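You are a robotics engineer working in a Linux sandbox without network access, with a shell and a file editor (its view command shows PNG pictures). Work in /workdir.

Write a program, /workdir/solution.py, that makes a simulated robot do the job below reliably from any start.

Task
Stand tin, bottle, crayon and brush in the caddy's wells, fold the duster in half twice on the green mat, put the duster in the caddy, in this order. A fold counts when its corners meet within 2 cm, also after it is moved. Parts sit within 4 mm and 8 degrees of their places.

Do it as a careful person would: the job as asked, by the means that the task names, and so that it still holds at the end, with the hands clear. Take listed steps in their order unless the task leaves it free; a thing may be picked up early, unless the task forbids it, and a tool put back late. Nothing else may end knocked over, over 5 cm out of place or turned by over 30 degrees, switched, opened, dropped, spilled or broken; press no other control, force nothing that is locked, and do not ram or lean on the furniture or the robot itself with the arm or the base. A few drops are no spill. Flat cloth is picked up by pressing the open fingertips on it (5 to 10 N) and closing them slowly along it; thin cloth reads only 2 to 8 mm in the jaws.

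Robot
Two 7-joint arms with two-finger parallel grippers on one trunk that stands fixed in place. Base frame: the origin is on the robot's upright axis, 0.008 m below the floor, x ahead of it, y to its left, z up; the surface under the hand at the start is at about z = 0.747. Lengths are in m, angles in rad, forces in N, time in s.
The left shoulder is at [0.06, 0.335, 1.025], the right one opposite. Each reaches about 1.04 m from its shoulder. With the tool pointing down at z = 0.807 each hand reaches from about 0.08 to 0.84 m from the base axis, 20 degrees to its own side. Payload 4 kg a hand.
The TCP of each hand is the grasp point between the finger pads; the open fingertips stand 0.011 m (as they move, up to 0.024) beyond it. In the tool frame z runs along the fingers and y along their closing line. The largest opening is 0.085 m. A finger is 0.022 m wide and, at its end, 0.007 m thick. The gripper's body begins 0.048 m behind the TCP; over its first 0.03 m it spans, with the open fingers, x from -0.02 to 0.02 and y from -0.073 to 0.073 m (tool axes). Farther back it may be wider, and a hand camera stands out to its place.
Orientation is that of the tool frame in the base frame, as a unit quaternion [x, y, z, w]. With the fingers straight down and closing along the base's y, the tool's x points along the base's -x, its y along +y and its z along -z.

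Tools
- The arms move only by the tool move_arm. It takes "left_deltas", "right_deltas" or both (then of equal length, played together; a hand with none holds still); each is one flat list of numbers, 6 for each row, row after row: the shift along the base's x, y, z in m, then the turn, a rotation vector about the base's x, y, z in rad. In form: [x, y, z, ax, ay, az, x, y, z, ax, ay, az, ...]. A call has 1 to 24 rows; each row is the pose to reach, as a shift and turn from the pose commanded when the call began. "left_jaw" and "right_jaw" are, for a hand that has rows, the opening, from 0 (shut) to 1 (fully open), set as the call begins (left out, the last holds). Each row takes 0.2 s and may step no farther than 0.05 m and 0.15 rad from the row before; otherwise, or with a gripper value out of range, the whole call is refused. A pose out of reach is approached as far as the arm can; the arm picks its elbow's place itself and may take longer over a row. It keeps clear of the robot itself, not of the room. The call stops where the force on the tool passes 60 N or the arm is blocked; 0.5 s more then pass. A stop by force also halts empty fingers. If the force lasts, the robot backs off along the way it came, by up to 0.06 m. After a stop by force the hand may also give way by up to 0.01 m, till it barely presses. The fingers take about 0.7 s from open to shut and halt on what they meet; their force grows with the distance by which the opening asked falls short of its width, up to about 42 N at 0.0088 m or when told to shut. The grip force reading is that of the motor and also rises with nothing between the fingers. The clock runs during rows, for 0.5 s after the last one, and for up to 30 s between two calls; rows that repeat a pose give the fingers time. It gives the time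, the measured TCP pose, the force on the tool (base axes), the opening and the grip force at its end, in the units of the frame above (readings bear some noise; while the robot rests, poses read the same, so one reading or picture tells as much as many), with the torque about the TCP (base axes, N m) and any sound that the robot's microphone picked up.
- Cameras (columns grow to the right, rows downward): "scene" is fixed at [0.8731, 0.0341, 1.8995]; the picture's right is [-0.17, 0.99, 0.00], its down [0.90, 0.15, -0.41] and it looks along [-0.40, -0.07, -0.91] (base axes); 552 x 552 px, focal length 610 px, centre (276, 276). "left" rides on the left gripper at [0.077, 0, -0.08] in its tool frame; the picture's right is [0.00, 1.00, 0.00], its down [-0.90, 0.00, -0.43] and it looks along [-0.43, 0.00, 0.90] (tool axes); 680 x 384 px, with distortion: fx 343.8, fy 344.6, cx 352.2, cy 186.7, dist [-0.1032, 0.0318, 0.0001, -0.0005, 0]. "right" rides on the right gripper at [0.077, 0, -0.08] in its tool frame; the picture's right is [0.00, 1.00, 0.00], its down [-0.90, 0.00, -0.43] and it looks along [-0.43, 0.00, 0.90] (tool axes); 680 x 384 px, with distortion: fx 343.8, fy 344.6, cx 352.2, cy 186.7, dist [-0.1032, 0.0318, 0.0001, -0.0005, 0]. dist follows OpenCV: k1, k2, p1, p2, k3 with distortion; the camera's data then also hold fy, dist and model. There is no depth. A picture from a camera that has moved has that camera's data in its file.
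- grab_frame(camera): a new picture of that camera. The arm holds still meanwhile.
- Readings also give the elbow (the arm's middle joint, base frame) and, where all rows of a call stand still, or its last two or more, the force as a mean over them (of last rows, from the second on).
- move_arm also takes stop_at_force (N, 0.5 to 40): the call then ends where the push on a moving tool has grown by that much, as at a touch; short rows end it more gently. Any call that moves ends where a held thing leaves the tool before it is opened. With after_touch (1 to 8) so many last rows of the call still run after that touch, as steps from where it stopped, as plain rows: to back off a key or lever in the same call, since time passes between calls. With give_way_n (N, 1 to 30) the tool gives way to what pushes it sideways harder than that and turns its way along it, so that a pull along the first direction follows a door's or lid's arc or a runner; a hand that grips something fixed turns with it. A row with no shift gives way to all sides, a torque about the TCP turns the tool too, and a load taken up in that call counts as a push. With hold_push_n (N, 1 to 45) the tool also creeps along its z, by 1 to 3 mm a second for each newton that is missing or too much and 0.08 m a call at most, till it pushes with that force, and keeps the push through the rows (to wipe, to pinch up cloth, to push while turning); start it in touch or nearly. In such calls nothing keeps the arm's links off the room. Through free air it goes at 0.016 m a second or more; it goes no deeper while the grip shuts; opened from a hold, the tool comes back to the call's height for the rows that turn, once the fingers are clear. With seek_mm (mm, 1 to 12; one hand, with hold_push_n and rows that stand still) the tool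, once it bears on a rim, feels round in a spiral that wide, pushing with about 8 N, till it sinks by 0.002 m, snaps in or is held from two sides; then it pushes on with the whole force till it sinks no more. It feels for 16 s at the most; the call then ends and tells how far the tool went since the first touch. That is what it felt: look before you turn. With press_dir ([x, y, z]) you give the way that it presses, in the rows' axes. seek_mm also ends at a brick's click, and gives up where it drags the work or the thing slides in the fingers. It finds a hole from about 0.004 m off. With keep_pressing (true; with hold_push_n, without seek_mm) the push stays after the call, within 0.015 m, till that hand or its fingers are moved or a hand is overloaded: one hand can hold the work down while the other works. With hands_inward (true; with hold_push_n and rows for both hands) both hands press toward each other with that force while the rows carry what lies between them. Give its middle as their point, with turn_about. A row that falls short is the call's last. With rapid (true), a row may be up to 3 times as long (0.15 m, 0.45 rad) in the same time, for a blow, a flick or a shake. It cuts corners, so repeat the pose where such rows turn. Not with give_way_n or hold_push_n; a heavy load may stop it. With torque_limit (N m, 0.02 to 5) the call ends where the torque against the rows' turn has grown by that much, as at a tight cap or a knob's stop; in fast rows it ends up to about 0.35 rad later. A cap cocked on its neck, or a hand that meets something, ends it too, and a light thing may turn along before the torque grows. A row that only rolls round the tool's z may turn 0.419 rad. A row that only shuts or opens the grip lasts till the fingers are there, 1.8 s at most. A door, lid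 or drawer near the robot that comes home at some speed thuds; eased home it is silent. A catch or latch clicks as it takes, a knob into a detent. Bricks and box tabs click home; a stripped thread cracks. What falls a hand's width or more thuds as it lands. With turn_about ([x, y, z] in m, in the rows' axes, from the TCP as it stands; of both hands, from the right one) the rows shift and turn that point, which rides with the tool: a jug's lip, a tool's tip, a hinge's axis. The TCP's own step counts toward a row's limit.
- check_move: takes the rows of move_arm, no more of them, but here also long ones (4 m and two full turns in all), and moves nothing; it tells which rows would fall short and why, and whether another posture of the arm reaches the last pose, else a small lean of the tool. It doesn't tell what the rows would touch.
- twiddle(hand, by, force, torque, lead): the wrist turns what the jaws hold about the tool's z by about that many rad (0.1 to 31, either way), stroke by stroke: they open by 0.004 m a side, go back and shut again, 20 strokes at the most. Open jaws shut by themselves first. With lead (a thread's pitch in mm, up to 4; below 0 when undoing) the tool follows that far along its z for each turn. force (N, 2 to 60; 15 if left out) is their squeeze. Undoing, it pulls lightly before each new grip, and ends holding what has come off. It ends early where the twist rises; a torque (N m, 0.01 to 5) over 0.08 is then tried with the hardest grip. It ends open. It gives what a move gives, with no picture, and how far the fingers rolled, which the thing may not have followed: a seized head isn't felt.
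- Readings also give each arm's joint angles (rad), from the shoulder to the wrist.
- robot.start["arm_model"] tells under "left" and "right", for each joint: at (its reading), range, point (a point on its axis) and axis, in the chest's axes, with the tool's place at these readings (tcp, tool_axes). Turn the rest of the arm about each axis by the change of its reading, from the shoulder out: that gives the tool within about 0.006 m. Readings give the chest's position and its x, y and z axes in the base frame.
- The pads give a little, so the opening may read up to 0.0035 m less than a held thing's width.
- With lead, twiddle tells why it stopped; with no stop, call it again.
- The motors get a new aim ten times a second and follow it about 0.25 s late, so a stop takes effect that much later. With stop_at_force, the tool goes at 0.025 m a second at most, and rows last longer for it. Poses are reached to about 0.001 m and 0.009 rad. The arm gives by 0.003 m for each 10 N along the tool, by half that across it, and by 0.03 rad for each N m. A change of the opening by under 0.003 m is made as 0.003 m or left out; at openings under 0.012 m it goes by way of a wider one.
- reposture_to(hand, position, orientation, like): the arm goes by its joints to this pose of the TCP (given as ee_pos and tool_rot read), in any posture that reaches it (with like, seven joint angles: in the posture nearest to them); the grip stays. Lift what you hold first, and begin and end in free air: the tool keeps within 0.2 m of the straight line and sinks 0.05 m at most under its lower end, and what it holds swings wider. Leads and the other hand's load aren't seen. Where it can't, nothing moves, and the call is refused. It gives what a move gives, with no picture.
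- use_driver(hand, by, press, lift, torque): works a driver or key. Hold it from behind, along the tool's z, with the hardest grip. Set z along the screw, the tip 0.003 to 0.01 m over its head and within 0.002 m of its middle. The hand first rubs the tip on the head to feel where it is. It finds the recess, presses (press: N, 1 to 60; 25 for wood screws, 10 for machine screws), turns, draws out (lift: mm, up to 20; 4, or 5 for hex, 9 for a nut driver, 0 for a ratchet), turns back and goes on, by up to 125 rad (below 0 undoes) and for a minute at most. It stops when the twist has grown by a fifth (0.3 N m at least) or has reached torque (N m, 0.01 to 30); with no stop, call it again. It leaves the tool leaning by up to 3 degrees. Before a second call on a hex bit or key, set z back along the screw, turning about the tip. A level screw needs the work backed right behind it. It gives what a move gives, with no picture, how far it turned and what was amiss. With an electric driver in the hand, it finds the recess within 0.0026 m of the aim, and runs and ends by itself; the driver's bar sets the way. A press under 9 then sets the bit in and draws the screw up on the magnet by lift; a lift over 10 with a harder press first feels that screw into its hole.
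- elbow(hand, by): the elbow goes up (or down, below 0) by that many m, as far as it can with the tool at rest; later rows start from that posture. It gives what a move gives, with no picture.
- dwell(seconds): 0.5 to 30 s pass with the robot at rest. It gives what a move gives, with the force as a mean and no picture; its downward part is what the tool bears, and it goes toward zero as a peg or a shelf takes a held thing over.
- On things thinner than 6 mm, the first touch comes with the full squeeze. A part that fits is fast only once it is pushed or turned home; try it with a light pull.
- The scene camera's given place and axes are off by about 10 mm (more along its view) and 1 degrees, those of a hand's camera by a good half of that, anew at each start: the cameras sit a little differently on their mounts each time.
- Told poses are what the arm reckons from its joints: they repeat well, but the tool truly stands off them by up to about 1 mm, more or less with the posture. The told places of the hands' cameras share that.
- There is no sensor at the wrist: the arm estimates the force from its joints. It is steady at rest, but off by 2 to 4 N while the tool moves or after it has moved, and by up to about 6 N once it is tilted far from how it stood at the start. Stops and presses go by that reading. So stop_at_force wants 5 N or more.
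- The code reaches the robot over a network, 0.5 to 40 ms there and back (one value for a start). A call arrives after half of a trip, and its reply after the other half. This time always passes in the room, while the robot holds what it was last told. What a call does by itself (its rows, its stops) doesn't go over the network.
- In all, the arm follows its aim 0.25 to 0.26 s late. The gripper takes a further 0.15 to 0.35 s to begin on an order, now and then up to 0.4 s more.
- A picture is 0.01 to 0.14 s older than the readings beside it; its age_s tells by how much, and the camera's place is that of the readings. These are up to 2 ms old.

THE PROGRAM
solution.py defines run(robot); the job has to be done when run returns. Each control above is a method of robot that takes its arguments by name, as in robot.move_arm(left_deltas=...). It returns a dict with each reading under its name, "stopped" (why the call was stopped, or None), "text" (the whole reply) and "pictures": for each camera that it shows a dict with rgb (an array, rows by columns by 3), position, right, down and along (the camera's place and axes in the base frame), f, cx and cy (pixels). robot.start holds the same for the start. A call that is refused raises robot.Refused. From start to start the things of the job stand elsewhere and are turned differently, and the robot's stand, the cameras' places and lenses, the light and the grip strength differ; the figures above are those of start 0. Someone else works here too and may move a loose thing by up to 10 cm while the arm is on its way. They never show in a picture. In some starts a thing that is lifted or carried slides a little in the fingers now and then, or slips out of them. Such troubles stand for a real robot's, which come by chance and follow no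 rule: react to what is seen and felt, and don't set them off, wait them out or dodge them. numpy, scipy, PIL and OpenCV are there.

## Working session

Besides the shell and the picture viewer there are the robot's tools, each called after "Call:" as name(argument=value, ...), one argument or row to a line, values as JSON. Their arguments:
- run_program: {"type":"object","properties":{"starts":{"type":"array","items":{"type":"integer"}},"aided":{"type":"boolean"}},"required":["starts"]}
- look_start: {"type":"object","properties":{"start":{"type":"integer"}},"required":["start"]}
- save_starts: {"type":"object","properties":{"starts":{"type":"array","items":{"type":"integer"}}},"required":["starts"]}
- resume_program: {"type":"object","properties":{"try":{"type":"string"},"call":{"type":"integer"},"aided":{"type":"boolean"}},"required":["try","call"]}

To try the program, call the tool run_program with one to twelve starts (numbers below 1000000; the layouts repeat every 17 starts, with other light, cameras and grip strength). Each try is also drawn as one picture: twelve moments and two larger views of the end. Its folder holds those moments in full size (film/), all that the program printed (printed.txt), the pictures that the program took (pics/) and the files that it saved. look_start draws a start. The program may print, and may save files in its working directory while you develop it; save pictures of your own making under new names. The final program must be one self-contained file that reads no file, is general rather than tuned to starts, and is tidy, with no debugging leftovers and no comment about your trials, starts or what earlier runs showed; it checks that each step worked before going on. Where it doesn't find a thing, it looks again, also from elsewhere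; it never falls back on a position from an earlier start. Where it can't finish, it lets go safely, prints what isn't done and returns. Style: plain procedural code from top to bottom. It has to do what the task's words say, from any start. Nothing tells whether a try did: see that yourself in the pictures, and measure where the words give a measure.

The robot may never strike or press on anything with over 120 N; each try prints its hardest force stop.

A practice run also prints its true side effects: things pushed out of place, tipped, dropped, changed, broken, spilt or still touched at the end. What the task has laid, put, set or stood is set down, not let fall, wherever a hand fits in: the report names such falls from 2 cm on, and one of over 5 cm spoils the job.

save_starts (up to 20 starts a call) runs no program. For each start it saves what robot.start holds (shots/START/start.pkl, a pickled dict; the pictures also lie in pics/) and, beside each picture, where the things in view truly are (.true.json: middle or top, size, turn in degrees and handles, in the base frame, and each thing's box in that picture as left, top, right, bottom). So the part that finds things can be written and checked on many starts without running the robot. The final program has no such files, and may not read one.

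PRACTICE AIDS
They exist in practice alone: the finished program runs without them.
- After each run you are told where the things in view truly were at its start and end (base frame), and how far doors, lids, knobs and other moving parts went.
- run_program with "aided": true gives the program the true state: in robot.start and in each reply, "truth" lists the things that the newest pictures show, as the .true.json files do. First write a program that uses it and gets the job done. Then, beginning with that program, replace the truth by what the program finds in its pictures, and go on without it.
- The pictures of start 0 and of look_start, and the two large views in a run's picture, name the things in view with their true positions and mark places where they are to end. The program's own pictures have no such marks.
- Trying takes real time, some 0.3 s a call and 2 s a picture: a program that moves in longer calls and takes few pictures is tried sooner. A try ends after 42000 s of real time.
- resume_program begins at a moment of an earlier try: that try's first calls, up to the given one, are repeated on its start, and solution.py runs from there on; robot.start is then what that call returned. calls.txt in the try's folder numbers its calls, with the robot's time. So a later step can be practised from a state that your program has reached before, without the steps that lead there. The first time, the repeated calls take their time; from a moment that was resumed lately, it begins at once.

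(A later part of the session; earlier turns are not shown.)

```bash
cd /workdir && cat dev/h_fold.py
```

```text
# ---------------------------------------------------------------- folding the duster

def bounds(sight, along):
    """The middle of the smallest rectangle round the outline, that of its axes which is nearest to `along`, and its size along and across that."""
    angle = np.radians(cv2.minAreaRect((1000 * sight["line"][:, :2]).astype(np.float32))[2])
    frame = [0, 0, bearing(along) + wrap(angle - bearing(along), np.pi / 2)]
    points = local(frame, sight["line"])
    return placed(frame, (points.min(0) + points.max(0)) / 2), heading(frame[2]), np.ptp(points, axis=0)[:2]


def fold_once(tips):
    """Lift the open duster by its middle line, so that its halves hang together, and lay them down as one.

    The crease comes toward the robot, and the right hand keeps hold of it. Gives the sight of it and the way the crease faces, or None."""
    centre = at_height(workplace([0.56, 0.19, 0], 0.075), 0)
    middles = (tips + np.roll(tips, 1, 0)) / 2
    k = np.argmax(local(S["work"], middles)[:, 1])
    line = middles[k] - middles[k - 2]
    along, crease = unit(line + np.cross(UP, middles[k - 1] - middles[k - 3])), -heading(bearing(centre + [0.2, 0, 0]))
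    spin = wrap(bearing(crease) - np.pi / 2 - bearing(along))
    ridges = {hand: (tips.mean(0) - SENSE[hand] * (line @ along / 2 - 0.035) * along, bearing(along)) for hand in HANDS}
    if not (take_cloth(ridges, spin, either_way=False) and lay_out(HANDS, spin, centre + 0.06 * crease, crease, SIDE / 2 - 0.02, comb=0.04, roll=0.45, over=0.01)):
        return None
    release(["left"], 0.045 * crease)
    travel("left", *overlook("left", centre), JAW)
    sight = read_duster([look("left")], centre, 0.36)
    if sight["area"] < 0.38 * SIDE ** 2:
        return None
    _, crease, size = bounds(sight, crease)
    print('FOLD1', size.round(3), 'area %.3f' % (sight["area"] / SIDE ** 2), gaps())  # DBG
    return (sight, crease) if np.hypot(2 * size[0] - SIDE, size[1] - SIDE) < 0.025 else None


def farthest(line, out):
    """The tip of an outline along `out`; where two layers end a little apart, the point between their tips."""
    return np.mean([line[np.argmax(line @ heading(bearing(out) + aside))] for aside in (-0.5, 0.5)], 0)


def corner_of(hand, near, first, second):
    """The outermost corner of the layers near this place along two directions, from the hand's camera; or None."""
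    line = read_duster([look(hand)], near, 0.08)["line"]
    if not len(line):
        return None
    line = line[np.linalg.norm(line - line[np.argmax(line @ (first + second))], axis=1) < 0.035]
    return at_height((line @ first).max() * first + (line @ second).max() * second, 0)


def corner_on_pad(hand, out):
    """How far the corner that lies on the finger toward `out` reaches up its pad, and beyond its middle; or None."""
    (place, axes), view = tool_pose(hand), look(hand)
    beyond, depth = [each.ravel() for each in np.meshgrid(np.arange(-0.004, 0.045, 0.0005), np.arange(0.004, 0.04, 0.0005))]
    pad = np.stack([beyond, np.full_like(depth, np.sign(axes[:, 1] @ out) * (opening(hand) / 2 - 0.002)), tip_reach(opening(hand)) - depth], 1)
    cloth = sample(colours(view)["cloth"], project(view, place + pad @ axes.T)) > 0.9
    k = np.argmax(np.where(cloth, beyond + depth, -1))
    return (depth[k], beyond[k]) if cloth.sum() > 100 else None


def scoop_pose(spot, along, out, height=0.002, width=JAW, lean=SCOOP):
    """The tool pose that leans toward `out`, with its camera toward `along` and its lower fingertip at the spot."""
    axes = turn(lean * np.cross(UP, out)) @ tool_axes(bearing(along))
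    return tip_pose(spot - width / 2 * np.cos(lean) * out, height, axes, width)


def scoop_jaws(hand, spot, along, out, width):
    """Bring the jaws to this opening in steps, the lower finger staying at the spot."""
    for step in np.linspace(opening(hand), width, int(abs(width - opening(hand)) / 0.015) + 2)[1:]:
        if step > opening(hand):
            go(hand, *scoop_pose(spot, along, out, 0.004, step))
        set_jaw(hand, step, wait=2 if step else 4)
        go(hand, *scoop_pose(spot, along, out, 0.004, step))


def trace_crease(corner, along, out):
    """Let the crease run through the right hand's opened fingers up to this corner, and close on it there."""
    spot = corner - 0.016 * out - 0.018 * along
    held = at_height(fingertips("right"), 0)
    scoop_jaws("right", held, along, out, 0.028)
    if not go("right", *scoop_pose(spot - 0.05 * along, along, out, width=0.028), speed=0.06, wait=1):
        return False
    corner = corner_of("right", corner, along, out)
    if corner is None:
        return False
    spot += ((corner - spot) @ along - 0.018) * along
    go("right", *scoop_pose(spot, along, out, width=0.028), speed=0.04, wait=1)
    S['oc']('crease', "right")  # DBG
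    scoop_jaws("right", spot, along, out, 0.0)
    return holds_cloth("right", TWO_LAYERS)


def trace_hem(spot, corner, along, out):
    """Slip a finger of the left hand under the hem where it is raised, run it along to the corner, and close on both layers.

    Gives where the corner is in the fingers, as corner_on_pad does."""
    way_in = [scoop_pose(spot + step, along, out, height) for step, height in (
        (0.08 * out, 0.1), (0.06 * out, 0.02), (0.04 * out, 0.002), (0.0, 0.002), (0.025 * along, 0.002))]
    if not (travel("left", *way_in[0], JAW) and move(speed=0.07, wait=1, left=way_in[1:])):
        return None
    corner = corner_of("left", corner, along, out)
    if corner is None:
        return None
    spot = corner - 0.012 * along - 0.015 * out
    grip = go("left", *scoop_pose(spot, along, out), speed=0.04, wait=1) and corner_on_pad("left", out)
    S['oc']('traced %s' % mm(grip or 0), "left")  # DBG
    if grip:
        scoop_jaws("left", spot, along, out, 0.0)
    return grip if holds_cloth("left", TWO_LAYERS) else None


def fold_again(sight, crease):
    """Take the left end of the halved duster by its crease and its loose corners, and turn that half over onto the other.

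    Tells whether the hands held it all the way."""
    way = np.cross(UP, crease)
    closed, loose, target = [farthest(sight["line"], unit(out)) for out in (crease - way, -crease - way, way - crease)]
    oc = watcher(target, way)  # DBG
    S['oc'] = oc  # DBG

    def axes(hand, angle):
        if hand == "left":
            return turn((0.6 * np.cos(angle) + 0.15) * np.cross(way, UP)) @ tool_axes(bearing(-crease))
        return turn(0.65 * np.cross(UP, crease)) @ tool_axes(bearing(-way) - angle)

    def turn_over(marks):
        goals = {"left": target - (np.clip(grip[0], 0.012, 0.021) - 0.008) * way + grip[1] * crease, "right": target - 0.017 * way + (SIDE / 2 - 0.028) * crease}
        return move(speed=0.08, wait=1, **{hand: [
            reaching_pose(hand, starts[hand] + part * (goals[hand] - starts[hand]), height, axes(hand, angle))
            for part, height, angle in marks] for hand in HANDS}) and all(map(holds_cloth, HANDS))

    travel("left", *scoop_pose(closed - 0.14 * way - 0.08 * crease, -crease, -way, 0.15))
    if not trace_crease(closed, -way, crease):
        return False
    starts = {"right": fingertips("right") + 0.01 * way - 0.02 * crease}
    go("right", *reaching_pose("right", starts["right"], 0.065, axes("right", 0.3)), speed=0.05, wait=1)
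    grip = trace_hem(starts["right"] - 0.018 * crease, loose, -crease, -way)
    if not grip:
        return False
    oc('closed', 'left')  # DBG
    starts["left"] = fingertips("left")
    if not turn_over([(0.15, 0.045, 1.0), (0.35, 0.085, 1.4), (0.55, 0.095, 1.9), (0.75, 0.07, 2.4), (0.88, 0.04, 2.8)]):
        return False
    target = corner_of("left", target, way, -crease)
    oc('aim %s' % target, 'left')  # DBG
    if target is None or not turn_over([(1.0, 0.005, 3.14)]):
        return False
    oc('down', 'left')  # DBG
    set_jaw("right", 0.016)
    go("right", *reaching_pose("right", fingertips("right") + 0.02 * crease, 0.01, axes("right", 3.14), 0.016), speed=0.05)
    go("right", *reaching_pose("right", fingertips("right") + 0.03 * crease + 0.02 * way, 0.05, axes("right", 3.14), 0.016), speed=0.05)
    oc('right off', 'left')  # DBG
    park("right")
    shift("left", 0.003 * UP, width=0.014, wait=4)
    go("left", *reaching_pose("left", fingertips("left") + 0.012 * way, 0.04, axes("left", 3.14), 0.016), speed=0.05)
    oc('away', 'left')  # DBG
    return True


def is_square(sight):
    """Whether the outline is that of the twice folded duster with its layers on one another."""
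    size = bounds(sight, heading(0))[2]
    return np.abs(size - SIDE / 2 - 0.003).max() < 0.011 and sight["area"] > 0.938 * size.prod()


def slide_duster(hand, middle, goal, spin):
    """Press the open fingertips on the folded duster's middle, and slide that to the goal, turning it by `spin`.

    Gives where the middle got to and how far it was turned."""
    width, yaw = 0.07, bearing((middle + goal) / 2 - SHOULDER[hand]) - spin / 2

    def pose(part, height):
        return reaching_pose(hand, middle + part * (goal - middle), ground(goal) + height, tool_axes(yaw + part * spin), width)

    park(other_hand(hand))
    if not travel(hand, *pose(0, 0.11), width):
        return middle, 0.0
    go(hand, *pose(0, 0.03))
    go(hand, *pose(0, 0.006), speed=0.05)
    move(wait=4, **PRESS, **standing([hand]))
    move(speed=0.04, wait=1, **PRESS, **{hand: [pose(part, 0.003) for part in np.linspace(0, 1, 2 + int(abs(spin) / 0.08))[1:]]})
    shift(hand, 0.045 * UP, speed=0.08)
    return at_height(fingertips(hand), 0), wrap(wrist_yaw(hand) - yaw)


def overhang_place(edge):
    """A place on the bench's edge that is clear of the caddy, and the way off the bench there that keeps the right wrist off the left arm."""
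    rim = local(edge, placed(S["caddy"], outline(*CADDY_HALF, 0, 0, 0.01)[0]))
    place = placed(edge, [0, max(local(edge, [0.32, 0.13, 0])[1], rim[:, 1].max() + 0.145), 0])
    return place, -heading(edge[2] + 4 * max(place[1] - 0.19, 0))


def take_overhang(place, out):
    """Bring a finger of the right hand up under the corner that hangs over the bench's edge at this place, and close on it.

    Close to the robot's stand the hand leans less. Tells whether all four layers are held; if not, they are let go."""
    along, spot, lean = np.cross(out, UP), place + 0.004 * out, np.interp(place[0], [0.235, 0.29], [0.5, SCOOP])
    depth = min(JAW * np.sin(lean) - 0.009, 0.046)
    under = max(OVERHANG + 0.012 - (depth - 0.006) * np.tan(lean), 0.01)
    oc = watcher(place, out)  # DBG
    way = [scoop_pose(place + away * out, along, out, height, lean=lean) for away, height in (
        (OVERHANG + 0.014, 0.13), (OVERHANG + 0.014, -0.008), (under, -depth), (0.7 * under, -0.012))]
    park("left")
    reposture("right", *scoop_pose(spot - 0.16 * out, along, out, 0.18))
    if travel("right", *way[0], JAW) and go("right", *way[1], JAW, speed=0.08, wait=1):
        oc('over', 'right')  # DBG
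        go("right", *way[2], speed=0.025, wait=1, stop_at_force=10)
        oc('under %.2f %.3f %.3f' % (lean, depth, under), 'right')  # DBG
        if move(speed=0.025, wait=1, stop_at_force=10, right=[way[3], scoop_pose(spot, along, out)]):
            print('on pad', mm(corner_on_pad("right", out) or 0)); oc('up', 'right')  # DBG
            scoop_jaws("right", spot, along, out, 0.0)
            oc('shut', 'right')  # DBG
            if holds_cloth("right", FOUR_LAYERS):
                return True
            scoop_jaws("right", spot, along, out, 0.03)
        shift("right", OVERHANG * out, speed=0.04)
    return False


def lay_in_tray(out):
    """Hang the folded duster from the held corner, which points along `out`, and draw it into the tray over a corner of the rim.

    Tells whether the hand held it all the way."""
    hold, length, tray = at_height(fingertips("right"), 0), SIDE / np.sqrt(2) - OVERHANG, placed(S["caddy"], TRAY)
    direction = max((heading(S["caddy"][2] + quarter * np.pi / 4) for quarter in (1, 3)), key=lambda each: each @ out)
    lifts = [(hold - back * out, height, 0.0, roll * np.cross(UP, out)) for back, height, roll in (
        (0.025, 0.045, 0.5), (0.035, 0.07, 0.4), (0.115, length, 0.1), (0.125, length + 0.1, 0.0))]
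    spin = wrap(bearing(direction) - bearing(out))
    if not (carry_cloth(["right"], lifts, speed=0.08, wait=2) and lay_out(
            ["right"], spin, tray + 0.07 * direction, direction, length, roll=0.4, floor=TRAY_FLOOR + 0.002, over=0.08)):
        return False
    snap('right', fingertips('right'), 0.1); print('LAID', opening('right'), gaps())  # DBG
    release(["right"], 0.025 * direction)
    return True


def square_in_tray():
    """Slide the duster to the tray's middle if it lies askew. Tells whether it then lies inside the rim as it was folded."""
    tray = placed(S["caddy"], TRAY)
    for slides_left in (2, 1, 0):
        sight = see_duster(tray)
        middle, side, size = bounds(sight, heading(S["caddy"][2]))
        spin, reach = wrap(S["caddy"][2] - bearing(side)), np.abs(local(S["caddy"], sight["line"]) - TRAY)[:, :2].max()
        print('STOWED', size.round(3), 'area %.3f' % (sight["area"] / SIDE ** 2), gaps(), 'fill %.3f' % (sight['area'] / size.prod()), round(reach, 3), 'off', mm(middle - tray), 'turn %.0f' % np.degrees(spin))  # DBG
        if not slides_left or reach < TRAY_HALF - 0.012 or size.max() > 0.18 or np.linalg.norm(middle - tray) > 0.06:
            return is_square(sight) and reach < TRAY_HALF
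        slide_duster("right", middle, tray, spin)


def stow_duster(sight, crease):
    """Slide the twice folded duster till its loose corners hang over the bench's edge, take it by them and lay it in the tray.

    Tells whether its corners met, and it lies there as it was folded."""
    middle, loose = sight["line"].mean(0), bearing(crease) + 0.75 * np.pi
    for _ in range(5):
        sight = see_duster(middle)
        middle, side, size = bounds(sight, heading(loose + np.pi / 4))
        loose = bearing(side) - np.pi / 4
        print('FOLD2', size.round(3), 'area %.3f' % (sight["area"] / SIDE ** 2), gaps(), 'fill %.3f' % (sight["area"] / size.prod()), own(heading(loose)), middle.round(3), round(loose, 3))  # DBG
        if not is_square(sight):
            return False
        place, out = overhang_place(find_bench_edge(sight["views"]))
        spin, staging = wrap(bearing(out) - loose), place - 0.145 * out
        print('   goal', staging.round(3), round(spin, 3), mm(local(S["mat"], place)), place.round(3))  # DBG
        if abs(spin) < 0.2 and np.linalg.norm(staging - middle) < 0.025:
            goal = place + OVERHANG * out - turn(spin * UP) @ (farthest(sight["line"], heading(loose)) - middle)
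            middle, turned = slide_duster("left", middle, goal, spin)
            loose, spin = loose + turned, spin - turned
            check_caddy([0, 0, CADDY_TOP])
            if np.linalg.norm(middle - goal) < 0.005 and take_overhang(place, out):
                return lay_in_tray(out) and square_in_tray()
        middle, turned = slide_duster("left", middle, staging, spin)
        loose += turned
    return False


def put_duster_away():
    """Spread the duster, fold it twice and stow it; where a step goes wrong, begin again with spreading it."""
    S["work"] = workplace([0.53, 0.12, 0], 0.07)
    print('CLOTH', S["work"].round(3))  # DBG
    for attempt in range(8):
        tips = spread_duster(np.vstack([S["heap"], at_height(S["work"], 0)]).mean(0), anew=attempt > 0)
        print('FLAT', S["now"]["time"])  # DBG
        halved = fold_once(tips)
        if halved and fold_again(*halved) and stow_duster(*halved):
            return
        print('REDO', S["now"]["time"], [opening(h) for h in HANDS]); peek()  # DBG
        put_down()
        if S["now"]["time"] > S.get('redo', 1e9): break  # DBG
    raise RuntimeError("the duster would not stay folded")
```

Call:
run_program(
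  starts=[219,220,221,222,223,226,228,229,230,231,232,233],
  aided=true,
)

```text
start 219: the program ran to its end; ended at 974 s after 560 calls; force stops 0; side effects: none; picture: runs/133_start219/film.png
truly, at the start (base frame, m): caddy middle [0.529, -0.422, 0.749], turned -89.0 degrees; wax tin middle [0.427, -0.189, 0.751], turned -100.0 degrees; oil bottle middle [0.419, -0.064, 0.776], turned -96.0 degrees; filler crayon middle [0.716, -0.242, 0.769], turned 93.0 degrees; buffing brush middle [0.612, -0.231, 0.753], turned -18.0 degrees; duster middle [0.596, 0.168, 0.754], its own corners [[0.713, 0.137, 0.737], [0.615, 0.156, 0.737], [0.447, 0.153, 0.737], [0.62, 0.241, 0.737]], 27% lying open; green mat top [0.687, -0.132, 0.736], turned 83.0 degrees; caddy top [0.496, -0.423, 0.741], turned 91.0 degrees; short divider middle [0.557, -0.634, 0.752], turned -97.0 degrees; drawer pull middle [0.355, -0.638, 0.757], turned -97.0 degrees; long divider middle [0.426, -0.673, 0.752], turned -97.0 degrees; short divider middle [0.551, -0.676, 0.752], turned -97.0 degrees; drawer side middle [0.546, -0.719, 0.764], turned -97.0 degrees; drawer pull middle [0.347, -0.698, 0.757], turned -97.0 degrees
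truly, at the end (base frame, m): caddy middle [0.577, -0.437, 0.749], turned -88.0 degrees; wax tin middle [0.688, -0.354, 0.763], turned -113.0 degrees; oil bottle middle [0.69, -0.417, 0.788], turned 179.0 degrees; filler crayon middle [0.692, -0.468, 0.781], turned 23.0 degrees; buffing brush middle [0.693, -0.523, 0.765], turned -179.0 degrees; duster middle [0.547, -0.437, 0.744], its own corners [[0.614, -0.367, 0.751], [0.619, -0.365, 0.751], [0.618, -0.363, 0.751], [0.616, -0.36, 0.743]], 26% lying open; green mat top [0.687, -0.132, 0.736], turned 83.0 degrees; caddy top [0.544, -0.438, 0.741], turned 92.0 degrees; drawer pull middle [0.355, -0.638, 0.757], turned -97.0 degrees; drawer pull middle [0.347, -0.698, 0.757], turned -97.0 degrees; long divider middle [0.426, -0.673, 0.752], turned -97.0 degrees; short divider middle [0.557, -0.634, 0.752], turned -97.0 degrees; short divider middle [0.551, -0.676, 0.752], turned -97.0 degrees; drawer side middle [0.546, -0.719, 0.764], turned -97.0 degrees; drawer side middle [0.54, -0.763, 0.764], turned -97.0 degrees; scrap tray middle [0.537, 0.382, 0.747], turned -97.0 degrees

start 220: the program ran to its end; ended at 2111 s after 1155 calls; force stops 0; side effects: none; picture: runs/133_start220/film.png
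truly, at the start (base frame, m): caddy middle [0.448, -0.195, 0.754], turned -89.0 degrees; wax tin middle [0.307, -0.003, 0.756], turned 177.0 degrees; oil bottle middle [0.591, 0.029, 0.781], turned -64.0 degrees; filler crayon middle [0.288, 0.205, 0.774], turned -57.0 degrees; buffing brush middle [0.352, 0.071, 0.758], turned 112.0 degrees; duster middle [0.457, 0.343, 0.762], its own corners [[0.583, 0.358, 0.745], [0.483, 0.352, 0.742], [0.397, 0.232, 0.742], [0.466, 0.396, 0.769]], 24% lying open; green mat top [0.581, 0.129, 0.741], turned 94.0 degrees; caddy top [0.415, -0.196, 0.746], turned 91.0 degrees; short divider middle [0.549, -0.389, 0.757], turned -86.0 degrees; scrap tray middle [0.336, 0.604, 0.752], turned -86.0 degrees; short divider middle [0.551, -0.431, 0.757], turned -86.0 degrees; drawer side middle [0.554, -0.474, 0.769], turned -86.0 degrees
truly, at the end (base frame, m): caddy middle [0.448, -0.195, 0.754], turned -89.0 degrees; wax tin middle [0.561, -0.113, 0.768], turned 136.0 degrees; oil bottle middle [0.563, -0.174, 0.793], turned -36.0 degrees; filler crayon middle [0.564, -0.226, 0.786], turned -55.0 degrees; buffing brush middle [0.565, -0.283, 0.77], turned -179.0 degrees; duster middle [0.417, -0.198, 0.749], its own corners [[0.494, -0.267, 0.76], [0.491, -0.272, 0.759], [0.486, -0.272, 0.749], [0.488, -0.272, 0.748]], 26% lying open; green mat top [0.581, 0.129, 0.741], turned 94.0 degrees; caddy top [0.415, -0.196, 0.746], turned 91.0 degrees; drawer pull middle [0.355, -0.492, 0.762], turned -86.0 degrees; scrap tray middle [0.336, 0.604, 0.752], turned -86.0 degrees; drawer end middle [0.347, -0.703, 0.769], turned -86.0 degrees; drawer pull middle [0.351, -0.432, 0.762], turned -86.0 degrees; cherry insert middle [0.304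, 0.746, 0.779], turned -86.0 degrees; cherry insert middle [0.254, 0.742, 0.779], turned -86.0 degrees; cherry insert middle [0.353, 0.749, 0.779], turned -86.0 degrees; drawer face middle [0.411, -0.698, 0.766], turned -86.0 degrees

start 221: the program ran to its end; ended at 709 s after 407 calls; force stops 0; side effects: none; picture: runs/133_start221/film.png
truly, at the start (base frame, m): caddy middle [0.52, -0.303, 0.759], turned -90.0 degrees; wax tin middle [0.63, -0.096, 0.76], turned 56.0 degrees; oil bottle middle [0.489, 0.094, 0.786], turned 161.0 degrees; filler crayon middle [0.357, -0.072, 0.779], turned -85.0 degrees; buffing brush middle [0.454, -0.053, 0.762], turned -118.0 degrees; duster middle [0.513, 0.214, 0.763], its own corners [[0.633, 0.247, 0.748], [0.535, 0.224, 0.747], [0.391, 0.116, 0.747], [0.512, 0.274, 0.747]], 25% lying open; green mat top [0.649, -0.023, 0.746], turned 89.0 degrees; caddy top [0.487, -0.303, 0.751], turned 90.0 degrees
truly, at the end (base frame, m): caddy middle [0.52, -0.303, 0.759], turned -90.0 degrees; wax tin middle [0.634, -0.222, 0.773], turned 43.0 degrees; oil bottle middle [0.634, -0.284, 0.798], turned 175.0 degrees; filler crayon middle [0.635, -0.337, 0.791], turned 173.0 degrees; buffing brush middle [0.636, -0.392, 0.774], turned -180.0 degrees; duster middle [0.488, -0.303, 0.753], its own corners [[0.564, -0.233, 0.756], [0.557, -0.233, 0.757], [0.561, -0.231, 0.752], [0.562, -0.231, 0.753]], 25% lying open; green mat top [0.649, -0.023, 0.746], turned 89.0 degrees; caddy top [0.487, -0.303, 0.751], turned 90.0 degrees; drawer pull middle [0.371, -0.561, 0.767], turned -91.0 degrees; drawer pull middle [0.37, -0.621, 0.767], turned -91.0 degrees; long divider middle [0.446, -0.588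, 0.762], turned -91.0 degrees; scrap tray middle [0.447, 0.472, 0.757], turned -91.0 degrees; drawer end middle [0.344, -0.831, 0.774], turned -91.0 degrees; drawer side middle [0.57, -0.621, 0.774], turned -91.0 degrees; short divider middle [0.571, -0.578, 0.762], turned -91.0 degrees; short divider middle [0.572, -0.536, 0.762], turned -91.0 degrees

start 222: the program ran to its end; ended at 545 s after 337 calls; force stops 0; side effects: none; picture: runs/133_start222/film.png
truly, at the start (base frame, m): caddy middle [0.531, -0.255, 0.758], turned -82.0 degrees; wax tin middle [0.651, -0.068, 0.759], turned 115.0 degrees; oil bottle middle [0.569, -0.01, 0.784], turned -135.0 degrees; filler crayon middle [0.477, 0.09, 0.778], turned -122.0 degrees; buffing brush middle [0.391, -0.058, 0.761], turned 42.0 degrees; duster middle [0.501, 0.246, 0.764], its own corners [[0.6, 0.312, 0.747], [0.522, 0.251, 0.745], [0.428, 0.105, 0.745], [0.507, 0.301, 0.747]], 25% lying open; green mat top [0.618, 0.039, 0.745], turned 96.0 degrees; caddy top [0.499, -0.259, 0.75], turned 98.0 degrees; short divider middle [0.608, -0.48, 0.76], turned -84.0 degrees; drawer pull middle [0.412, -0.531, 0.765], turned -84.0 degrees; long divider middle [0.49, -0.548, 0.76], turned -84.0 degrees; short divider middle [0.612, -0.522, 0.76], turned -84.0 degrees; drawer side middle [0.617, -0.565, 0.773], turned -84.0 degrees
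truly, at the end (base frame, m): caddy middle [0.531, -0.255, 0.758], turned -82.0 degrees; wax tin middle [0.634, -0.16, 0.771], turned 95.0 degrees; oil bottle middle [0.642, -0.221, 0.796], turned -103.0 degrees; filler crayon middle [0.649, -0.275, 0.79], turned 144.0 degrees; buffing brush middle [0.657, -0.329, 0.773], turned 7.0 degrees; duster middle [0.496, -0.252, 0.752], its own corners [[0.562, -0.174, 0.755], [0.562, -0.174, 0.754], [0.557, -0.173, 0.755], [0.563, -0.176, 0.755]], 25% lying open; green mat top [0.618, 0.039, 0.745], turned 96.0 degrees; caddy top [0.499, -0.259, 0.75], turned 98.0 degrees; cherry insert middle [0.314, 0.643, 0.782], turned -84.0 degrees; cherry insert middle [0.264, 0.638, 0.782], turned -84.0 degrees; cherry insert middle [0.364, 0.648, 0.782], turned -84.0 degrees; drawer pull middle [0.412, -0.531, 0.765], turned -84.0 degrees; drawer pull middle [0.419, -0.591, 0.765], turned -84.0 degrees; scrap tray middle [0.352, 0.503, 0.756], turned -84.0 degrees; long divider middle [0.49, -0.548, 0.76], turned -84.0 degrees; drawer end middle [0.42, -0.802, 0.773], turned -84.0 degrees

start 223: the program ran to its end; ended at 803 s after 466 calls; force stops 0; side effects: none; picture: runs/133_start223/film.png
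truly, at the start (base frame, m): caddy middle [0.625, -0.274, 0.76], turned -80.0 degrees; wax tin middle [0.49, -0.112, 0.762], turned 163.0 degrees; oil bottle middle [0.617, -0.022, 0.787], turned 168.0 degrees; filler crayon middle [0.589, -0.128, 0.78], turned 173.0 degrees; buffing brush middle [0.561, 0.058, 0.764], turned 101.0 degrees; duster middle [0.52, 0.252, 0.766], its own corners [[0.632, 0.278, 0.748], [0.528, 0.262, 0.748], [0.391, 0.161, 0.748], [0.537, 0.309, 0.75]], 26% lying open; green mat top [0.706, 0.01, 0.747], turned 99.0 degrees; caddy top [0.592, -0.279, 0.752], turned 100.0 degrees; drawer pull middle [0.526, -0.569, 0.768], turned -81.0 degrees; short divider middle [0.719, -0.509, 0.763], turned -81.0 degrees; long divider middle [0.604, -0.583, 0.763], turned -81.0 degrees; scrap tray middle [0.419, 0.462, 0.758], turned -81.0 degrees; short divider middle [0.726, -0.551, 0.763], turned -81.0 degrees; drawer pull middle [0.535, -0.628, 0.768], turned -81.0 degrees; drawer side middle [0.732, -0.593, 0.775], turned -81.0 degrees; drawer side middle [0.739, -0.638, 0.775], turned -81.0 degrees
truly, at the end (base frame, m): caddy middle [0.626, -0.275, 0.76], turned -81.0 degrees; wax tin middle [0.728, -0.179, 0.774], turned 146.0 degrees; oil bottle middle [0.737, -0.24, 0.799], turned 44.0 degrees; filler crayon middle [0.744, -0.291, 0.792], turned 51.0 degrees; buffing brush middle [0.753, -0.345, 0.776], turned 9.0 degrees; duster middle [0.591, -0.28, 0.755], its own corners [[0.658, -0.195, 0.754], [0.65, -0.199, 0.759], [0.65, -0.199, 0.761], [0.658, -0.195, 0.753]], 25% lying open; green mat top [0.706, 0.01, 0.747], turned 99.0 degrees; caddy top [0.593, -0.28, 0.752], turned 99.0 degrees; scrap tray middle [0.419, 0.462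, 0.758], turned -81.0 degrees; drawer pull middle [0.526, -0.569, 0.768], turned -81.0 degrees; drawer pull middle [0.535, -0.628, 0.768], turned -81.0 degrees; long divider middle [0.604, -0.583, 0.763], turned -81.0 degrees

start 226: the program ran to its end; ended at 848 s after 500 calls; force stops 0; side effects: none; picture: runs/133_start226/film.png
truly, at the start (base frame, m): caddy middle [0.691, -0.337, 0.747], turned -108.0 degrees; wax tin middle [0.711, -0.089, 0.748], turned 138.0 degrees; oil bottle middle [0.523, -0.134, 0.773], turned 33.0 degrees; filler crayon middle [0.466, -0.216, 0.767], turned 11.0 degrees; buffing brush middle [0.465, -0.054, 0.75], turned -159.0 degrees; duster middle [0.574, 0.148, 0.752], its own corners [[0.695, 0.167, 0.737], [0.602, 0.155, 0.734], [0.468, 0.046, 0.734], [0.599, 0.199, 0.734]], 25% lying open; green mat top [0.73, -0.123, 0.734], turned 88.0 degrees; caddy top [0.659, -0.327, 0.739], turned 72.0 degrees; scrap tray middle [0.535, 0.375, 0.745], turned -92.0 degrees; drawer pull middle [0.444, -0.657, 0.754], turned -92.0 degrees
truly, at the end (base frame, m): caddy middle [0.691, -0.337, 0.747], turned -108.0 degrees; wax tin middle [0.825, -0.296, 0.76], turned 122.0 degrees; oil bottle middle [0.806, -0.356, 0.785], turned 18.0 degrees; filler crayon middle [0.788, -0.406, 0.779], turned 20.0 degrees; buffing brush middle [0.771, -0.459, 0.762], turned 162.0 degrees; duster middle [0.663, -0.329, 0.741], its own corners [[0.706, -0.42, 0.747], [0.701, -0.422, 0.746], [0.71, -0.425, 0.74], [0.712, -0.424, 0.739]], 27% lying open; green mat top [0.73, -0.123, 0.734], turned 88.0 degrees; caddy top [0.659, -0.327, 0.739], turned 72.0 degrees; drawer pull middle [0.444, -0.657, 0.754], turned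 -92.0 degrees; drawer pull middle [0.442, -0.717, 0.754], turned -92.0 degrees; long divider middle [0.518, -0.685, 0.749], turned -92.0 degrees; scrap tray middle [0.535, 0.375, 0.745], turned -92.0 degrees

start 228: the program ran to its end; ended at 920 s after 512 calls; force stops 0; side effects: none; picture: runs/133_start228/film.png
truly, at the start (base frame, m): caddy middle [0.574, -0.454, 0.749], turned -110.0 degrees; wax tin middle [0.596, -0.234, 0.751], turned -120.0 degrees; oil bottle middle [0.516, -0.048, 0.776], turned 117.0 degrees; filler crayon middle [0.448, -0.14, 0.769], turned -85.0 degrees; buffing brush middle [0.693, -0.225, 0.753], turned -62.0 degrees; duster middle [0.603, 0.074, 0.756], its own corners [[0.723, 0.096, 0.737], [0.628, 0.071, 0.737], [0.505, -0.026, 0.737], [0.583, 0.154, 0.737]], 25% lying open; green mat top [0.654, -0.172, 0.736], turned 77.0 degrees; caddy top [0.543, -0.442, 0.741], turned 70.0 degrees; short divider middle [0.478, -0.66, 0.752], turned -103.0 degrees; short divider middle [0.469, -0.701, 0.752], turned -103.0 degrees; drawer pull middle [0.276, -0.646, 0.757], turned -103.0 degrees; drawer side middle [0.459, -0.743, 0.765], turned -103.0 degrees
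truly, at the end (base frame, m): caddy middle [0.574, -0.454, 0.749], turned -110.0 degrees; wax tin middle [0.708, -0.418, 0.763], turned -140.0 degrees; oil bottle middle [0.687, -0.476, 0.788], turned 117.0 degrees; filler crayon middle [0.67, -0.525, 0.781], turned -79.0 degrees; buffing brush middle [0.65, -0.576, 0.765], turned 160.0 degrees; duster middle [0.546, -0.445, 0.744], its own corners [[0.586, -0.54, 0.742], [0.589, -0.541, 0.749], [0.587, -0.54, 0.749], [0.59, -0.537, 0.749]], 26% lying open; green mat top [0.654, -0.172, 0.736], turned 77.0 degrees; caddy top [0.543, -0.442, 0.741], turned 70.0 degrees; drawer pull middle [0.276, -0.646, 0.757], turned -103.0 degrees; drawer pull middle [0.263, -0.705, 0.757], turned -103.0 degrees; long divider middle [0.344, -0.687, 0.752], turned -103.0 degrees; short divider middle [0.478, -0.66, 0.752], turned -103.0 degrees; short divider middle [0.469, -0.701, 0.752], turned -103.0 degrees; drawer side middle [0.459, -0.743, 0.765], turned -103.0 degrees; drawer side middle [0.449, -0.787, 0.765], turned -103.0 degrees

start 229: the program ran to its end; ended at 883 s after 524 calls; force stops 0; side effects: none; picture: runs/133_start229/film.png
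truly, at the start (base frame, m): caddy middle [0.536, -0.235, 0.747], turned -89.0 degrees; wax tin middle [0.401, -0.064, 0.749], turned -117.0 degrees; oil bottle middle [0.626, -0.057, 0.774], turned -116.0 degrees; filler crayon middle [0.646, 0.094, 0.767], turned -62.0 degrees; buffing brush middle [0.727, -0.075, 0.751], turned 85.0 degrees; duster middle [0.57, 0.241, 0.753], its own corners [[0.655, 0.319, 0.735], [0.579, 0.268, 0.735], [0.515, 0.105, 0.735], [0.53, 0.306, 0.735]], 26% lying open; green mat top [0.682, 0.086, 0.734], turned 93.0 degrees; caddy top [0.503, -0.235, 0.739], turned 91.0 degrees; short divider middle [0.641, -0.432, 0.75], turned -87.0 degrees; drawer pull middle [0.442, -0.471, 0.755], turned -87.0 degrees; long divider middle [0.518, -0.492, 0.75], turned -87.0 degrees; short divider middle [0.643, -0.474, 0.75], turned -87.0 degrees; drawer side middle [0.645, -0.516, 0.762], turned -87.0 degrees; drawer pull middle [0.445, -0.531, 0.755], turned -87.0 degrees
truly, at the end (base frame, m): caddy middle [0.473, -0.238, 0.747], turned -90.0 degrees; wax tin middle [0.588, -0.158, 0.761], turned -145.0 degrees; oil bottle middle [0.587, -0.22, 0.786], turned -88.0 degrees; filler crayon middle [0.587, -0.272, 0.779], turned -31.0 degrees; buffing brush middle [0.587, -0.329, 0.763], turned -180.0 degrees; duster middle [0.442, -0.237, 0.742], its own corners [[0.514, -0.306, 0.748], [0.513, -0.316, 0.741], [0.51, -0.316, 0.742], [0.51, -0.31, 0.747]], 26% lying open; green mat top [0.682, 0.086, 0.734], turned 93.0 degrees; caddy top [0.44, -0.238, 0.739], turned 90.0 degrees; cherry insert middle [0.366, 0.705, 0.772], turned -87.0 degrees; drawer pull middle [0.445, -0.531, 0.755], turned -87.0 degrees; cherry insert middle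 [0.416, 0.707, 0.772], turned -87.0 degrees; drawer pull middle [0.442, -0.471, 0.755], turned -87.0 degrees; scrap tray middle [0.445, 0.566, 0.745], turned -87.0 degrees; cherry insert middle [0.466, 0.71, 0.772], turned -87.0 degrees; drawer end middle [0.434, -0.741, 0.762], turned -87.0 degrees; long divider middle [0.518, -0.492, 0.75], turned -87.0 degrees

start 230: the program ran to its end; ended at 942 s after 534 calls; force stops 0; side effects: none; picture: runs/133_start230/film.png
truly, at the start (base frame, m): caddy middle [0.65, -0.247, 0.763], turned -83.0 degrees; wax tin middle [0.73, 0.034, 0.764], turned 69.0 degrees; oil bottle middle [0.419, -0.089, 0.789], turned -35.0 degrees; filler crayon middle [0.628, -0.038, 0.783], turned 32.0 degrees; buffing brush middle [0.438, 0.008, 0.766], turned 139.0 degrees; duster middle [0.494, 0.223, 0.765], its own corners [[0.59, 0.293, 0.75], [0.486, 0.231, 0.75], [0.417, 0.109, 0.75], [0.555, 0.178, 0.75]], 26% lying open; green mat top [0.693, 0.015, 0.75], turned 104.0 degrees; caddy top [0.618, -0.251, 0.755], turned 97.0 degrees; scrap tray middle [0.362, 0.435, 0.761], turned -76.0 degrees
truly, at the end (base frame, m): caddy middle [0.65, -0.247, 0.763], turned -83.0 degrees; wax tin middle [0.753, -0.153, 0.776], turned 50.0 degrees; oil bottle middle [0.761, -0.215, 0.801], turned -10.0 degrees; filler crayon middle [0.769, -0.266, 0.795], turned 56.0 degrees; buffing brush middle [0.774, -0.322, 0.778], turned -173.0 degrees; duster middle [0.621, -0.252, 0.758], its own corners [[0.701, -0.315, 0.763], [0.701, -0.319, 0.755], [0.699, -0.317, 0.762], [0.697, -0.32, 0.763]], 26% lying open; green mat top [0.693, 0.015, 0.75], turned 104.0 degrees; caddy top [0.618, -0.251, 0.755],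 turned 97.0 degrees; cherry insert middle [0.304, 0.568, 0.787], turned -76.0 degrees; cherry insert middle [0.256, 0.556, 0.787], turned -76.0 degrees; cherry insert middle [0.353, 0.581, 0.787], turned -76.0 degrees; cherry insert middle [0.401, 0.593, 0.787], turned -76.0 degrees; shelf unit middle [0.489, 0.607, 0.798], turned -76.0 degrees; scrap tray middle [0.362, 0.435, 0.761], turned -76.0 degrees; wall cabinet carcass middle [0.31, 0.84, 0.856], turned -76.0 degrees; drawer pull middle [0.573, -0.579, 0.771], turned -76.0 degrees

start 231: the program ran to its end; ended at 588 s after 352 calls; force stops 0; side effects: none; picture: runs/133_start231/film.png
truly, at the start (base frame, m): caddy middle [0.585, -0.165, 0.76], turned -83.0 degrees; wax tin middle [0.332, 0.008, 0.761], turned -15.0 degrees; oil bottle middle [0.459, 0.056, 0.786], turned -118.0 degrees; filler crayon middle [0.383, -0.185, 0.78], turned -121.0 degrees; buffing brush middle [0.551, 0.037, 0.763], turned -135.0 degrees; duster middle [0.505, 0.291, 0.765], its own corners [[0.625, 0.296, 0.749], [0.527, 0.296, 0.747], [0.404, 0.207, 0.747], [0.499, 0.366, 0.747]], 24% lying open; green mat top [0.661, 0.054, 0.747], turned 92.0 degrees; caddy top [0.552, -0.169, 0.752], turned 97.0 degrees; scrap tray middle [0.427, 0.535, 0.758], turned -88.0 degrees; short divider middle [0.617, -0.463, 0.762], turned -88.0 degrees; drawer pull middle [0.419, -0.501, 0.767], turned -88.0 degrees; short divider middle [0.619, -0.505, 0.762], turned -88.0 degrees; long divider middle [0.495, -0.523, 0.762], turned -88.0 degrees
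truly, at the end (base frame, m): caddy middle [0.585, -0.165, 0.76], turned -83.0 degrees; wax tin middle [0.688, -0.072, 0.773], turned -36.0 degrees; oil bottle middle [0.696, -0.134, 0.798], turned -110.0 degrees; filler crayon middle [0.703, -0.186, 0.792], turned -86.0 degrees; buffing brush middle [0.709, -0.242, 0.775], turned 8.0 degrees; duster middle [0.551, -0.17, 0.754], its own corners [[0.614, -0.092, 0.753], [0.609, -0.091, 0.752], [0.614, -0.085, 0.754], [0.613, -0.084, 0.753]], 26% lying open; green mat top [0.661, 0.054, 0.747], turned 92.0 degrees; caddy top [0.552, -0.169, 0.752], turned 97.0 degrees; cherry insert middle [0.348, 0.675, 0.784], turned -88.0 degrees; cherry insert middle [0.398, 0.677, 0.784], turned -88.0 degrees; drawer pull middle [0.421, -0.561, 0.767], turned -88.0 degrees; drawer pull middle [0.419, -0.501, 0.767], turned -88.0 degrees; scrap tray middle [0.427, 0.535, 0.758], turned -88.0 degrees; cherry insert middle [0.448, 0.679, 0.784], turned -88.0 degrees; long divider middle [0.495, -0.523, 0.762], turned -88.0 degrees; cherry insert middle [0.498, 0.681, 0.784], turned -88.0 degrees

start 232: the program ran to its end; ended at 716 s after 413 calls; force stops 0; side effects: none; picture: runs/133_start232/film.png
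truly, at the start (base frame, m): caddy middle [0.739, -0.237, 0.747], turned -71.0 degrees; wax tin middle [0.421, 0.064, 0.749], turned 0.0 degrees; oil bottle middle [0.43, -0.052, 0.774], turned 67.0 degrees; filler crayon middle [0.477, -0.168, 0.767], turned 15.0 degrees; buffing brush middle [0.591, -0.015, 0.751], turned 123.0 degrees; duster middle [0.468, 0.251, 0.754], its own corners [[0.587, 0.304, 0.737], [0.49, 0.256, 0.735], [0.387, 0.123, 0.735], [0.452, 0.325, 0.735]], 28% lying open; green mat top [0.702, 0.046, 0.734], turned 99.0 degrees; caddy top [0.708, -0.247, 0.739], turned 109.0 degrees; drawer pull middle [0.528, -0.534, 0.755], turned -81.0 degrees; long divider middle [0.606, -0.547, 0.75], turned -81.0 degrees; short divider middle [0.72, -0.473, 0.75], turned -81.0 degrees
truly, at the end (base frame, m): caddy middle [0.739, -0.237, 0.747], turned -71.0 degrees; wax tin middle [0.822, -0.123, 0.761], turned -39.0 degrees; oil bottle middle [0.842, -0.183, 0.786], turned -49.0 degrees; filler crayon middle [0.859, -0.232, 0.779], turned 107.0 degrees; buffing brush middle [0.877, -0.285, 0.763], turned -160.0 degrees; duster middle [0.714, -0.246, 0.742], its own corners [[0.752, -0.153, 0.74], [0.75, -0.149, 0.743], [0.752, -0.149, 0.743], [0.752, -0.15, 0.744]], 26% lying open; green mat top [0.702, 0.046, 0.734], turned 99.0 degrees; caddy top [0.708, -0.247, 0.739], turned 109.0 degrees; scrap tray middle [0.411, 0.495, 0.745], turned -81.0 degrees; drawer pull middle [0.528, -0.534, 0.755], turned -81.0 degrees; drawer pull middle [0.537, -0.594, 0.755], turned -81.0 degrees; long divider middle [0.606, -0.547, 0.75], turned -81.0 degrees

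start 233: the program ran to its end; ended at 695 s after 405 calls; force stops 0; side effects: none; picture: runs/133_start233/film.png
truly, at the start (base frame, m): caddy middle [0.495, -0.105, 0.749], turned -176.0 degrees; wax tin middle [0.352, 0.119, 0.751], turned 85.0 degrees; oil bottle middle [0.624, 0.196, 0.776], turned 50.0 degrees; filler crayon middle [0.407, 0.155, 0.769], turned 40.0 degrees; buffing brush middle [0.576, 0.114, 0.753], turned -164.0 degrees; duster middle [0.473, 0.398, 0.758], its own corners [[0.573, 0.458, 0.737], [0.492, 0.406, 0.737], [0.38, 0.27, 0.737], [0.473, 0.454, 0.737]], 27% lying open; green mat top [0.607, 0.163, 0.736], turned 98.0 degrees; caddy top [0.493, -0.072, 0.741], turned 4.0 degrees; shelf unit middle [0.466, 0.773, 0.784], turned -82.0 degrees; scrap tray middle [0.323, 0.616, 0.747], turned -82.0 degrees; split insert middle [0.594, 0.8, 0.739], turned -82.0 degrees; short divider middle [0.619, -0.356, 0.752], turned -82.0 degrees; drawer pull middle [0.425, -0.415, 0.757], turned -82.0 degrees; long divider middle [0.503, -0.429, 0.752], turned -82.0 degrees; short divider middle [0.625, -0.398, 0.752], turned -82.0 degrees
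truly, at the end (base frame, m): caddy middle [0.495, -0.105, 0.749], turned -176.0 degrees; wax tin middle [0.584, -0.212, 0.763], turned 46.0 degrees; oil bottle middle [0.523, -0.217, 0.788], turned -1.0 degrees; filler crayon middle [0.471, -0.221, 0.781], turned -11.0 degrees; buffing brush middle [0.414, -0.226, 0.765], turned 95.0 degrees; duster middle [0.492, -0.075, 0.744], its own corners [[0.422, -0.154, 0.744], [0.424, -0.15, 0.743], [0.425, -0.149, 0.742], [0.426, -0.153, 0.749]], 26% lying open; green mat top [0.607, 0.163, 0.736], turned 98.0 degrees; caddy top [0.493, -0.072, 0.741], turned 4.0 degrees; scrap tray middle [0.323, 0.616, 0.747], turned -82.0 degrees; drawer pull middle [0.434, -0.475, 0.757], turned -82.0 degrees; drawer pull middle [0.425, -0.415, 0.757], turned -82.0 degrees; long divider middle [0.503, -0.429, 0.752], turned -82.0 degrees
```

```bash
cd /workdir && python3 dev/s.py 133 2>&1 | cut -c1-260 | head -150; for d in runs/133_*; do echo $d; grep -h -E "Not done|Stopped" $d/printed.txt; done
```

```text
133_start219   23c!! 31c!~ 27~c 30!xxch 96 100
       113:FOLD1 [0.163 0.329]['gaps [14, 12, 315, 312, 317, 309]']
       126:FOLD2 [0.161 0.16 ]['gaps [3, 12, 3, 14, 4, 14]']!
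       128:FOLD2 [0.16  0.161]['gaps [3, 12, 3, 14, 3, 14]']
       138:STOWED [0.159 0.159]['gaps [5, 8, 2, 10, 5, 9]']
133_start220   20ch 95c 40!xc 28c! 29ch 92c! 30ch 95
       153:FOLD1 [0.168 0.334]['gaps [29, 114, 305, 310, 323, 301]'] REDO
      50ch 79! 19c! 32ch 51ch 48ch 75ch 96 100
       257:FOLD1 [0.163 0.326]['gaps [6, 2, 312, 316, 314, 314]']
       270:FOLD2 [0.162 0.163]['gaps [3, 2, 9, 11, 9, 10]']
       272:FOLD2 [0.163 0.16 ]['gaps [3, 2, 9, 11, 9, 10]']
       282:STOWED [0.159 0.16 ]['gaps [5, 2, 12, 13, 14, 11]']
       284:STOWED [0.16 0.16]['gaps [5, 2, 11, 14, 14, 11]']
133_start221   22ch 66ch 95 99
       74:FOLD1 [0.163 0.327]['gaps [5, 4, 314, 309, 313, 310]']
       87:FOLD2 [0.162 0.16 ]['gaps [5, 4, 6, 7, 3, 6]']
       89:FOLD2 [0.162 0.159]['gaps [4, 3, 5, 6, 3, 5]']
       99:STOWED [0.159 0.159]['gaps [7, 1, 6, 4, 5, 6]']
133_start222   24c!h 97 101
       58:FOLD1 [0.163 0.324]['gaps [3, 6, 310, 308, 312, 306]']
       71:FOLD2 [0.162 0.163]['gaps [4, 4, 5, 5, 1, 7]']
       73:FOLD2 [0.162 0.163]['gaps [3, 6, 5, 5, 2, 8]']
       83:STOWED [0.16 0.16]['gaps [1, 6, 5, 2, 5, 2]']
133_start223   22ch 97 100
       89:FOLD1 [0.164 0.329]['gaps [310, 316, 6, 3, 315, 310]']
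       102:FOLD2 [0.164 0.157]['gaps [5, 6, 2, 2, 5, 5]']
       104:FOLD2 [0.16  0.159]['gaps [4, 5, 2, 2, 4, 4]']
       114:STOWED [0.157 0.159]['gaps [10, 12, 2, 1, 11, 10]']
133_start226   23ch 95 101 101
       60:FOLD1 [0.17  0.333]['gaps [15, 30, 313, 314, 328, 299]'] REDO
      53! 22ch 97 100 101
       86:FOLD1 [0.163 0.327]['gaps [6, 1, 311, 316, 316, 311]']
       99:FOLD2 [0.165 0.16 ]['gaps [7, 1, 10, 16, 15, 12]']
       101:FOLD2 [0.163 0.161]['gaps [4, 1, 9, 10, 9, 10]']
       111:STOWED [0.159 0.161]['gaps [5, 2, 11, 11, 9, 13]']
       113:STOWED [0.159 0.162]['gaps [5, 2, 11, 10, 9, 13]']
133_start228   24xch 49! 20ch 51ch 96 98
       93:FOLD1 [0.163 0.321]['gaps [9, 6, 308, 315, 311, 312]']
       106:FOLD2 [0.16  0.161]['gaps [7, 3, 4, 10, 9, 6]']
       108:FOLD2 [0.16  0.163]['gaps [6, 3, 5, 9, 8, 7]']
       118:STOWED [0.158 0.16 ]['gaps [7, 4, 2, 8, 7, 2]']
       120:STOWED [0.158 0.161]['gaps [7, 4, 2, 8, 7, 4]']
133_start229   25xx~c 41ch!! 28ch 90 97 100
       101:FOLD1 [0.164 0.33 ]['gaps [316, 309, 5, 6, 314, 311]']
       114:FOLD2 [0.161 0.163]['gaps [10, 8, 2, 2, 9, 9]']
       116:FOLD2 [0.16  0.163]['gaps [10, 8, 2, 1, 9, 9]']
       126:STOWED [0.158 0.161]['gaps [12, 7, 4, 6, 12, 8]']
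       128:STOWED [0.159 0.16 ]['gaps [12, 7, 3, 5, 12, 9]']
133_start230   24ch 69ch 86ch 73c!h 98 100
       106:FOLD1 [0.16  0.323]['gaps [317, 310, 6, 6, 316, 311]']
       119:FOLD2 [0.164 0.155]['gaps [11, 8, 4, 2, 9, 9]']
       121:FOLD2 [0.161 0.158]['gaps [10, 8, 4, 2, 9, 8]']
       131:STOWED [0.156 0.159]['gaps [8, 4, 7, 6, 3, 9]']
       133:STOWED [0.157 0.161]['gaps [8, 3, 7, 6, 3, 9]']
133_start231   21ch 96 100
       63:FOLD1 [0.162 0.333]['gaps [7, 10, 313, 312, 320, 305]']
       76:FOLD2 [0.164 0.158]['gaps [7, 4, 14, 8, 11, 10]']
       78:FOLD2 [0.162 0.159]['gaps [8, 4, 14, 8, 11, 9]']
       88:STOWED [0.163 0.162]['gaps [5, 1, 8, 8, 7, 8]']
133_start232   25c! 26o~c!h 97 100
       81:FOLD1 [0.163 0.323]['gaps [7, 7, 306, 310, 307, 310]']
       94:FOLD2 [0.164 0.156]['gaps [5, 4, 5, 5, 4, 8]']
       96:FOLD2 [0.161 0.159]['gaps [4, 4, 5, 6, 4, 8]']
       106:STOWED [0.156 0.158]['gaps [5, 1, 2, 5, 5, 2]']
133_start233   24ch 53!xch 96 98
       74:FOLD1 [0.162 0.32 ]['gaps [310, 314, 2, 8, 312, 313]']~
       87:FOLD2 [0.161 0.161]['gaps [3, 5, 2, 5, 3, 3]']
       89:FOLD2 [0.16  0.161]['gaps [3, 5, 1, 5, 3, 3]']
       99:STOWED [0.162 0.16 ]['gaps [4, 8, 1, 6, 6, 7]']
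runs/133_start219
runs/133_start220
runs/133_start221
runs/133_start222
runs/133_start223
runs/133_start226
runs/133_start228
runs/133_start229
runs/133_start230
runs/133_start231
runs/133_start232
runs/133_start233
```

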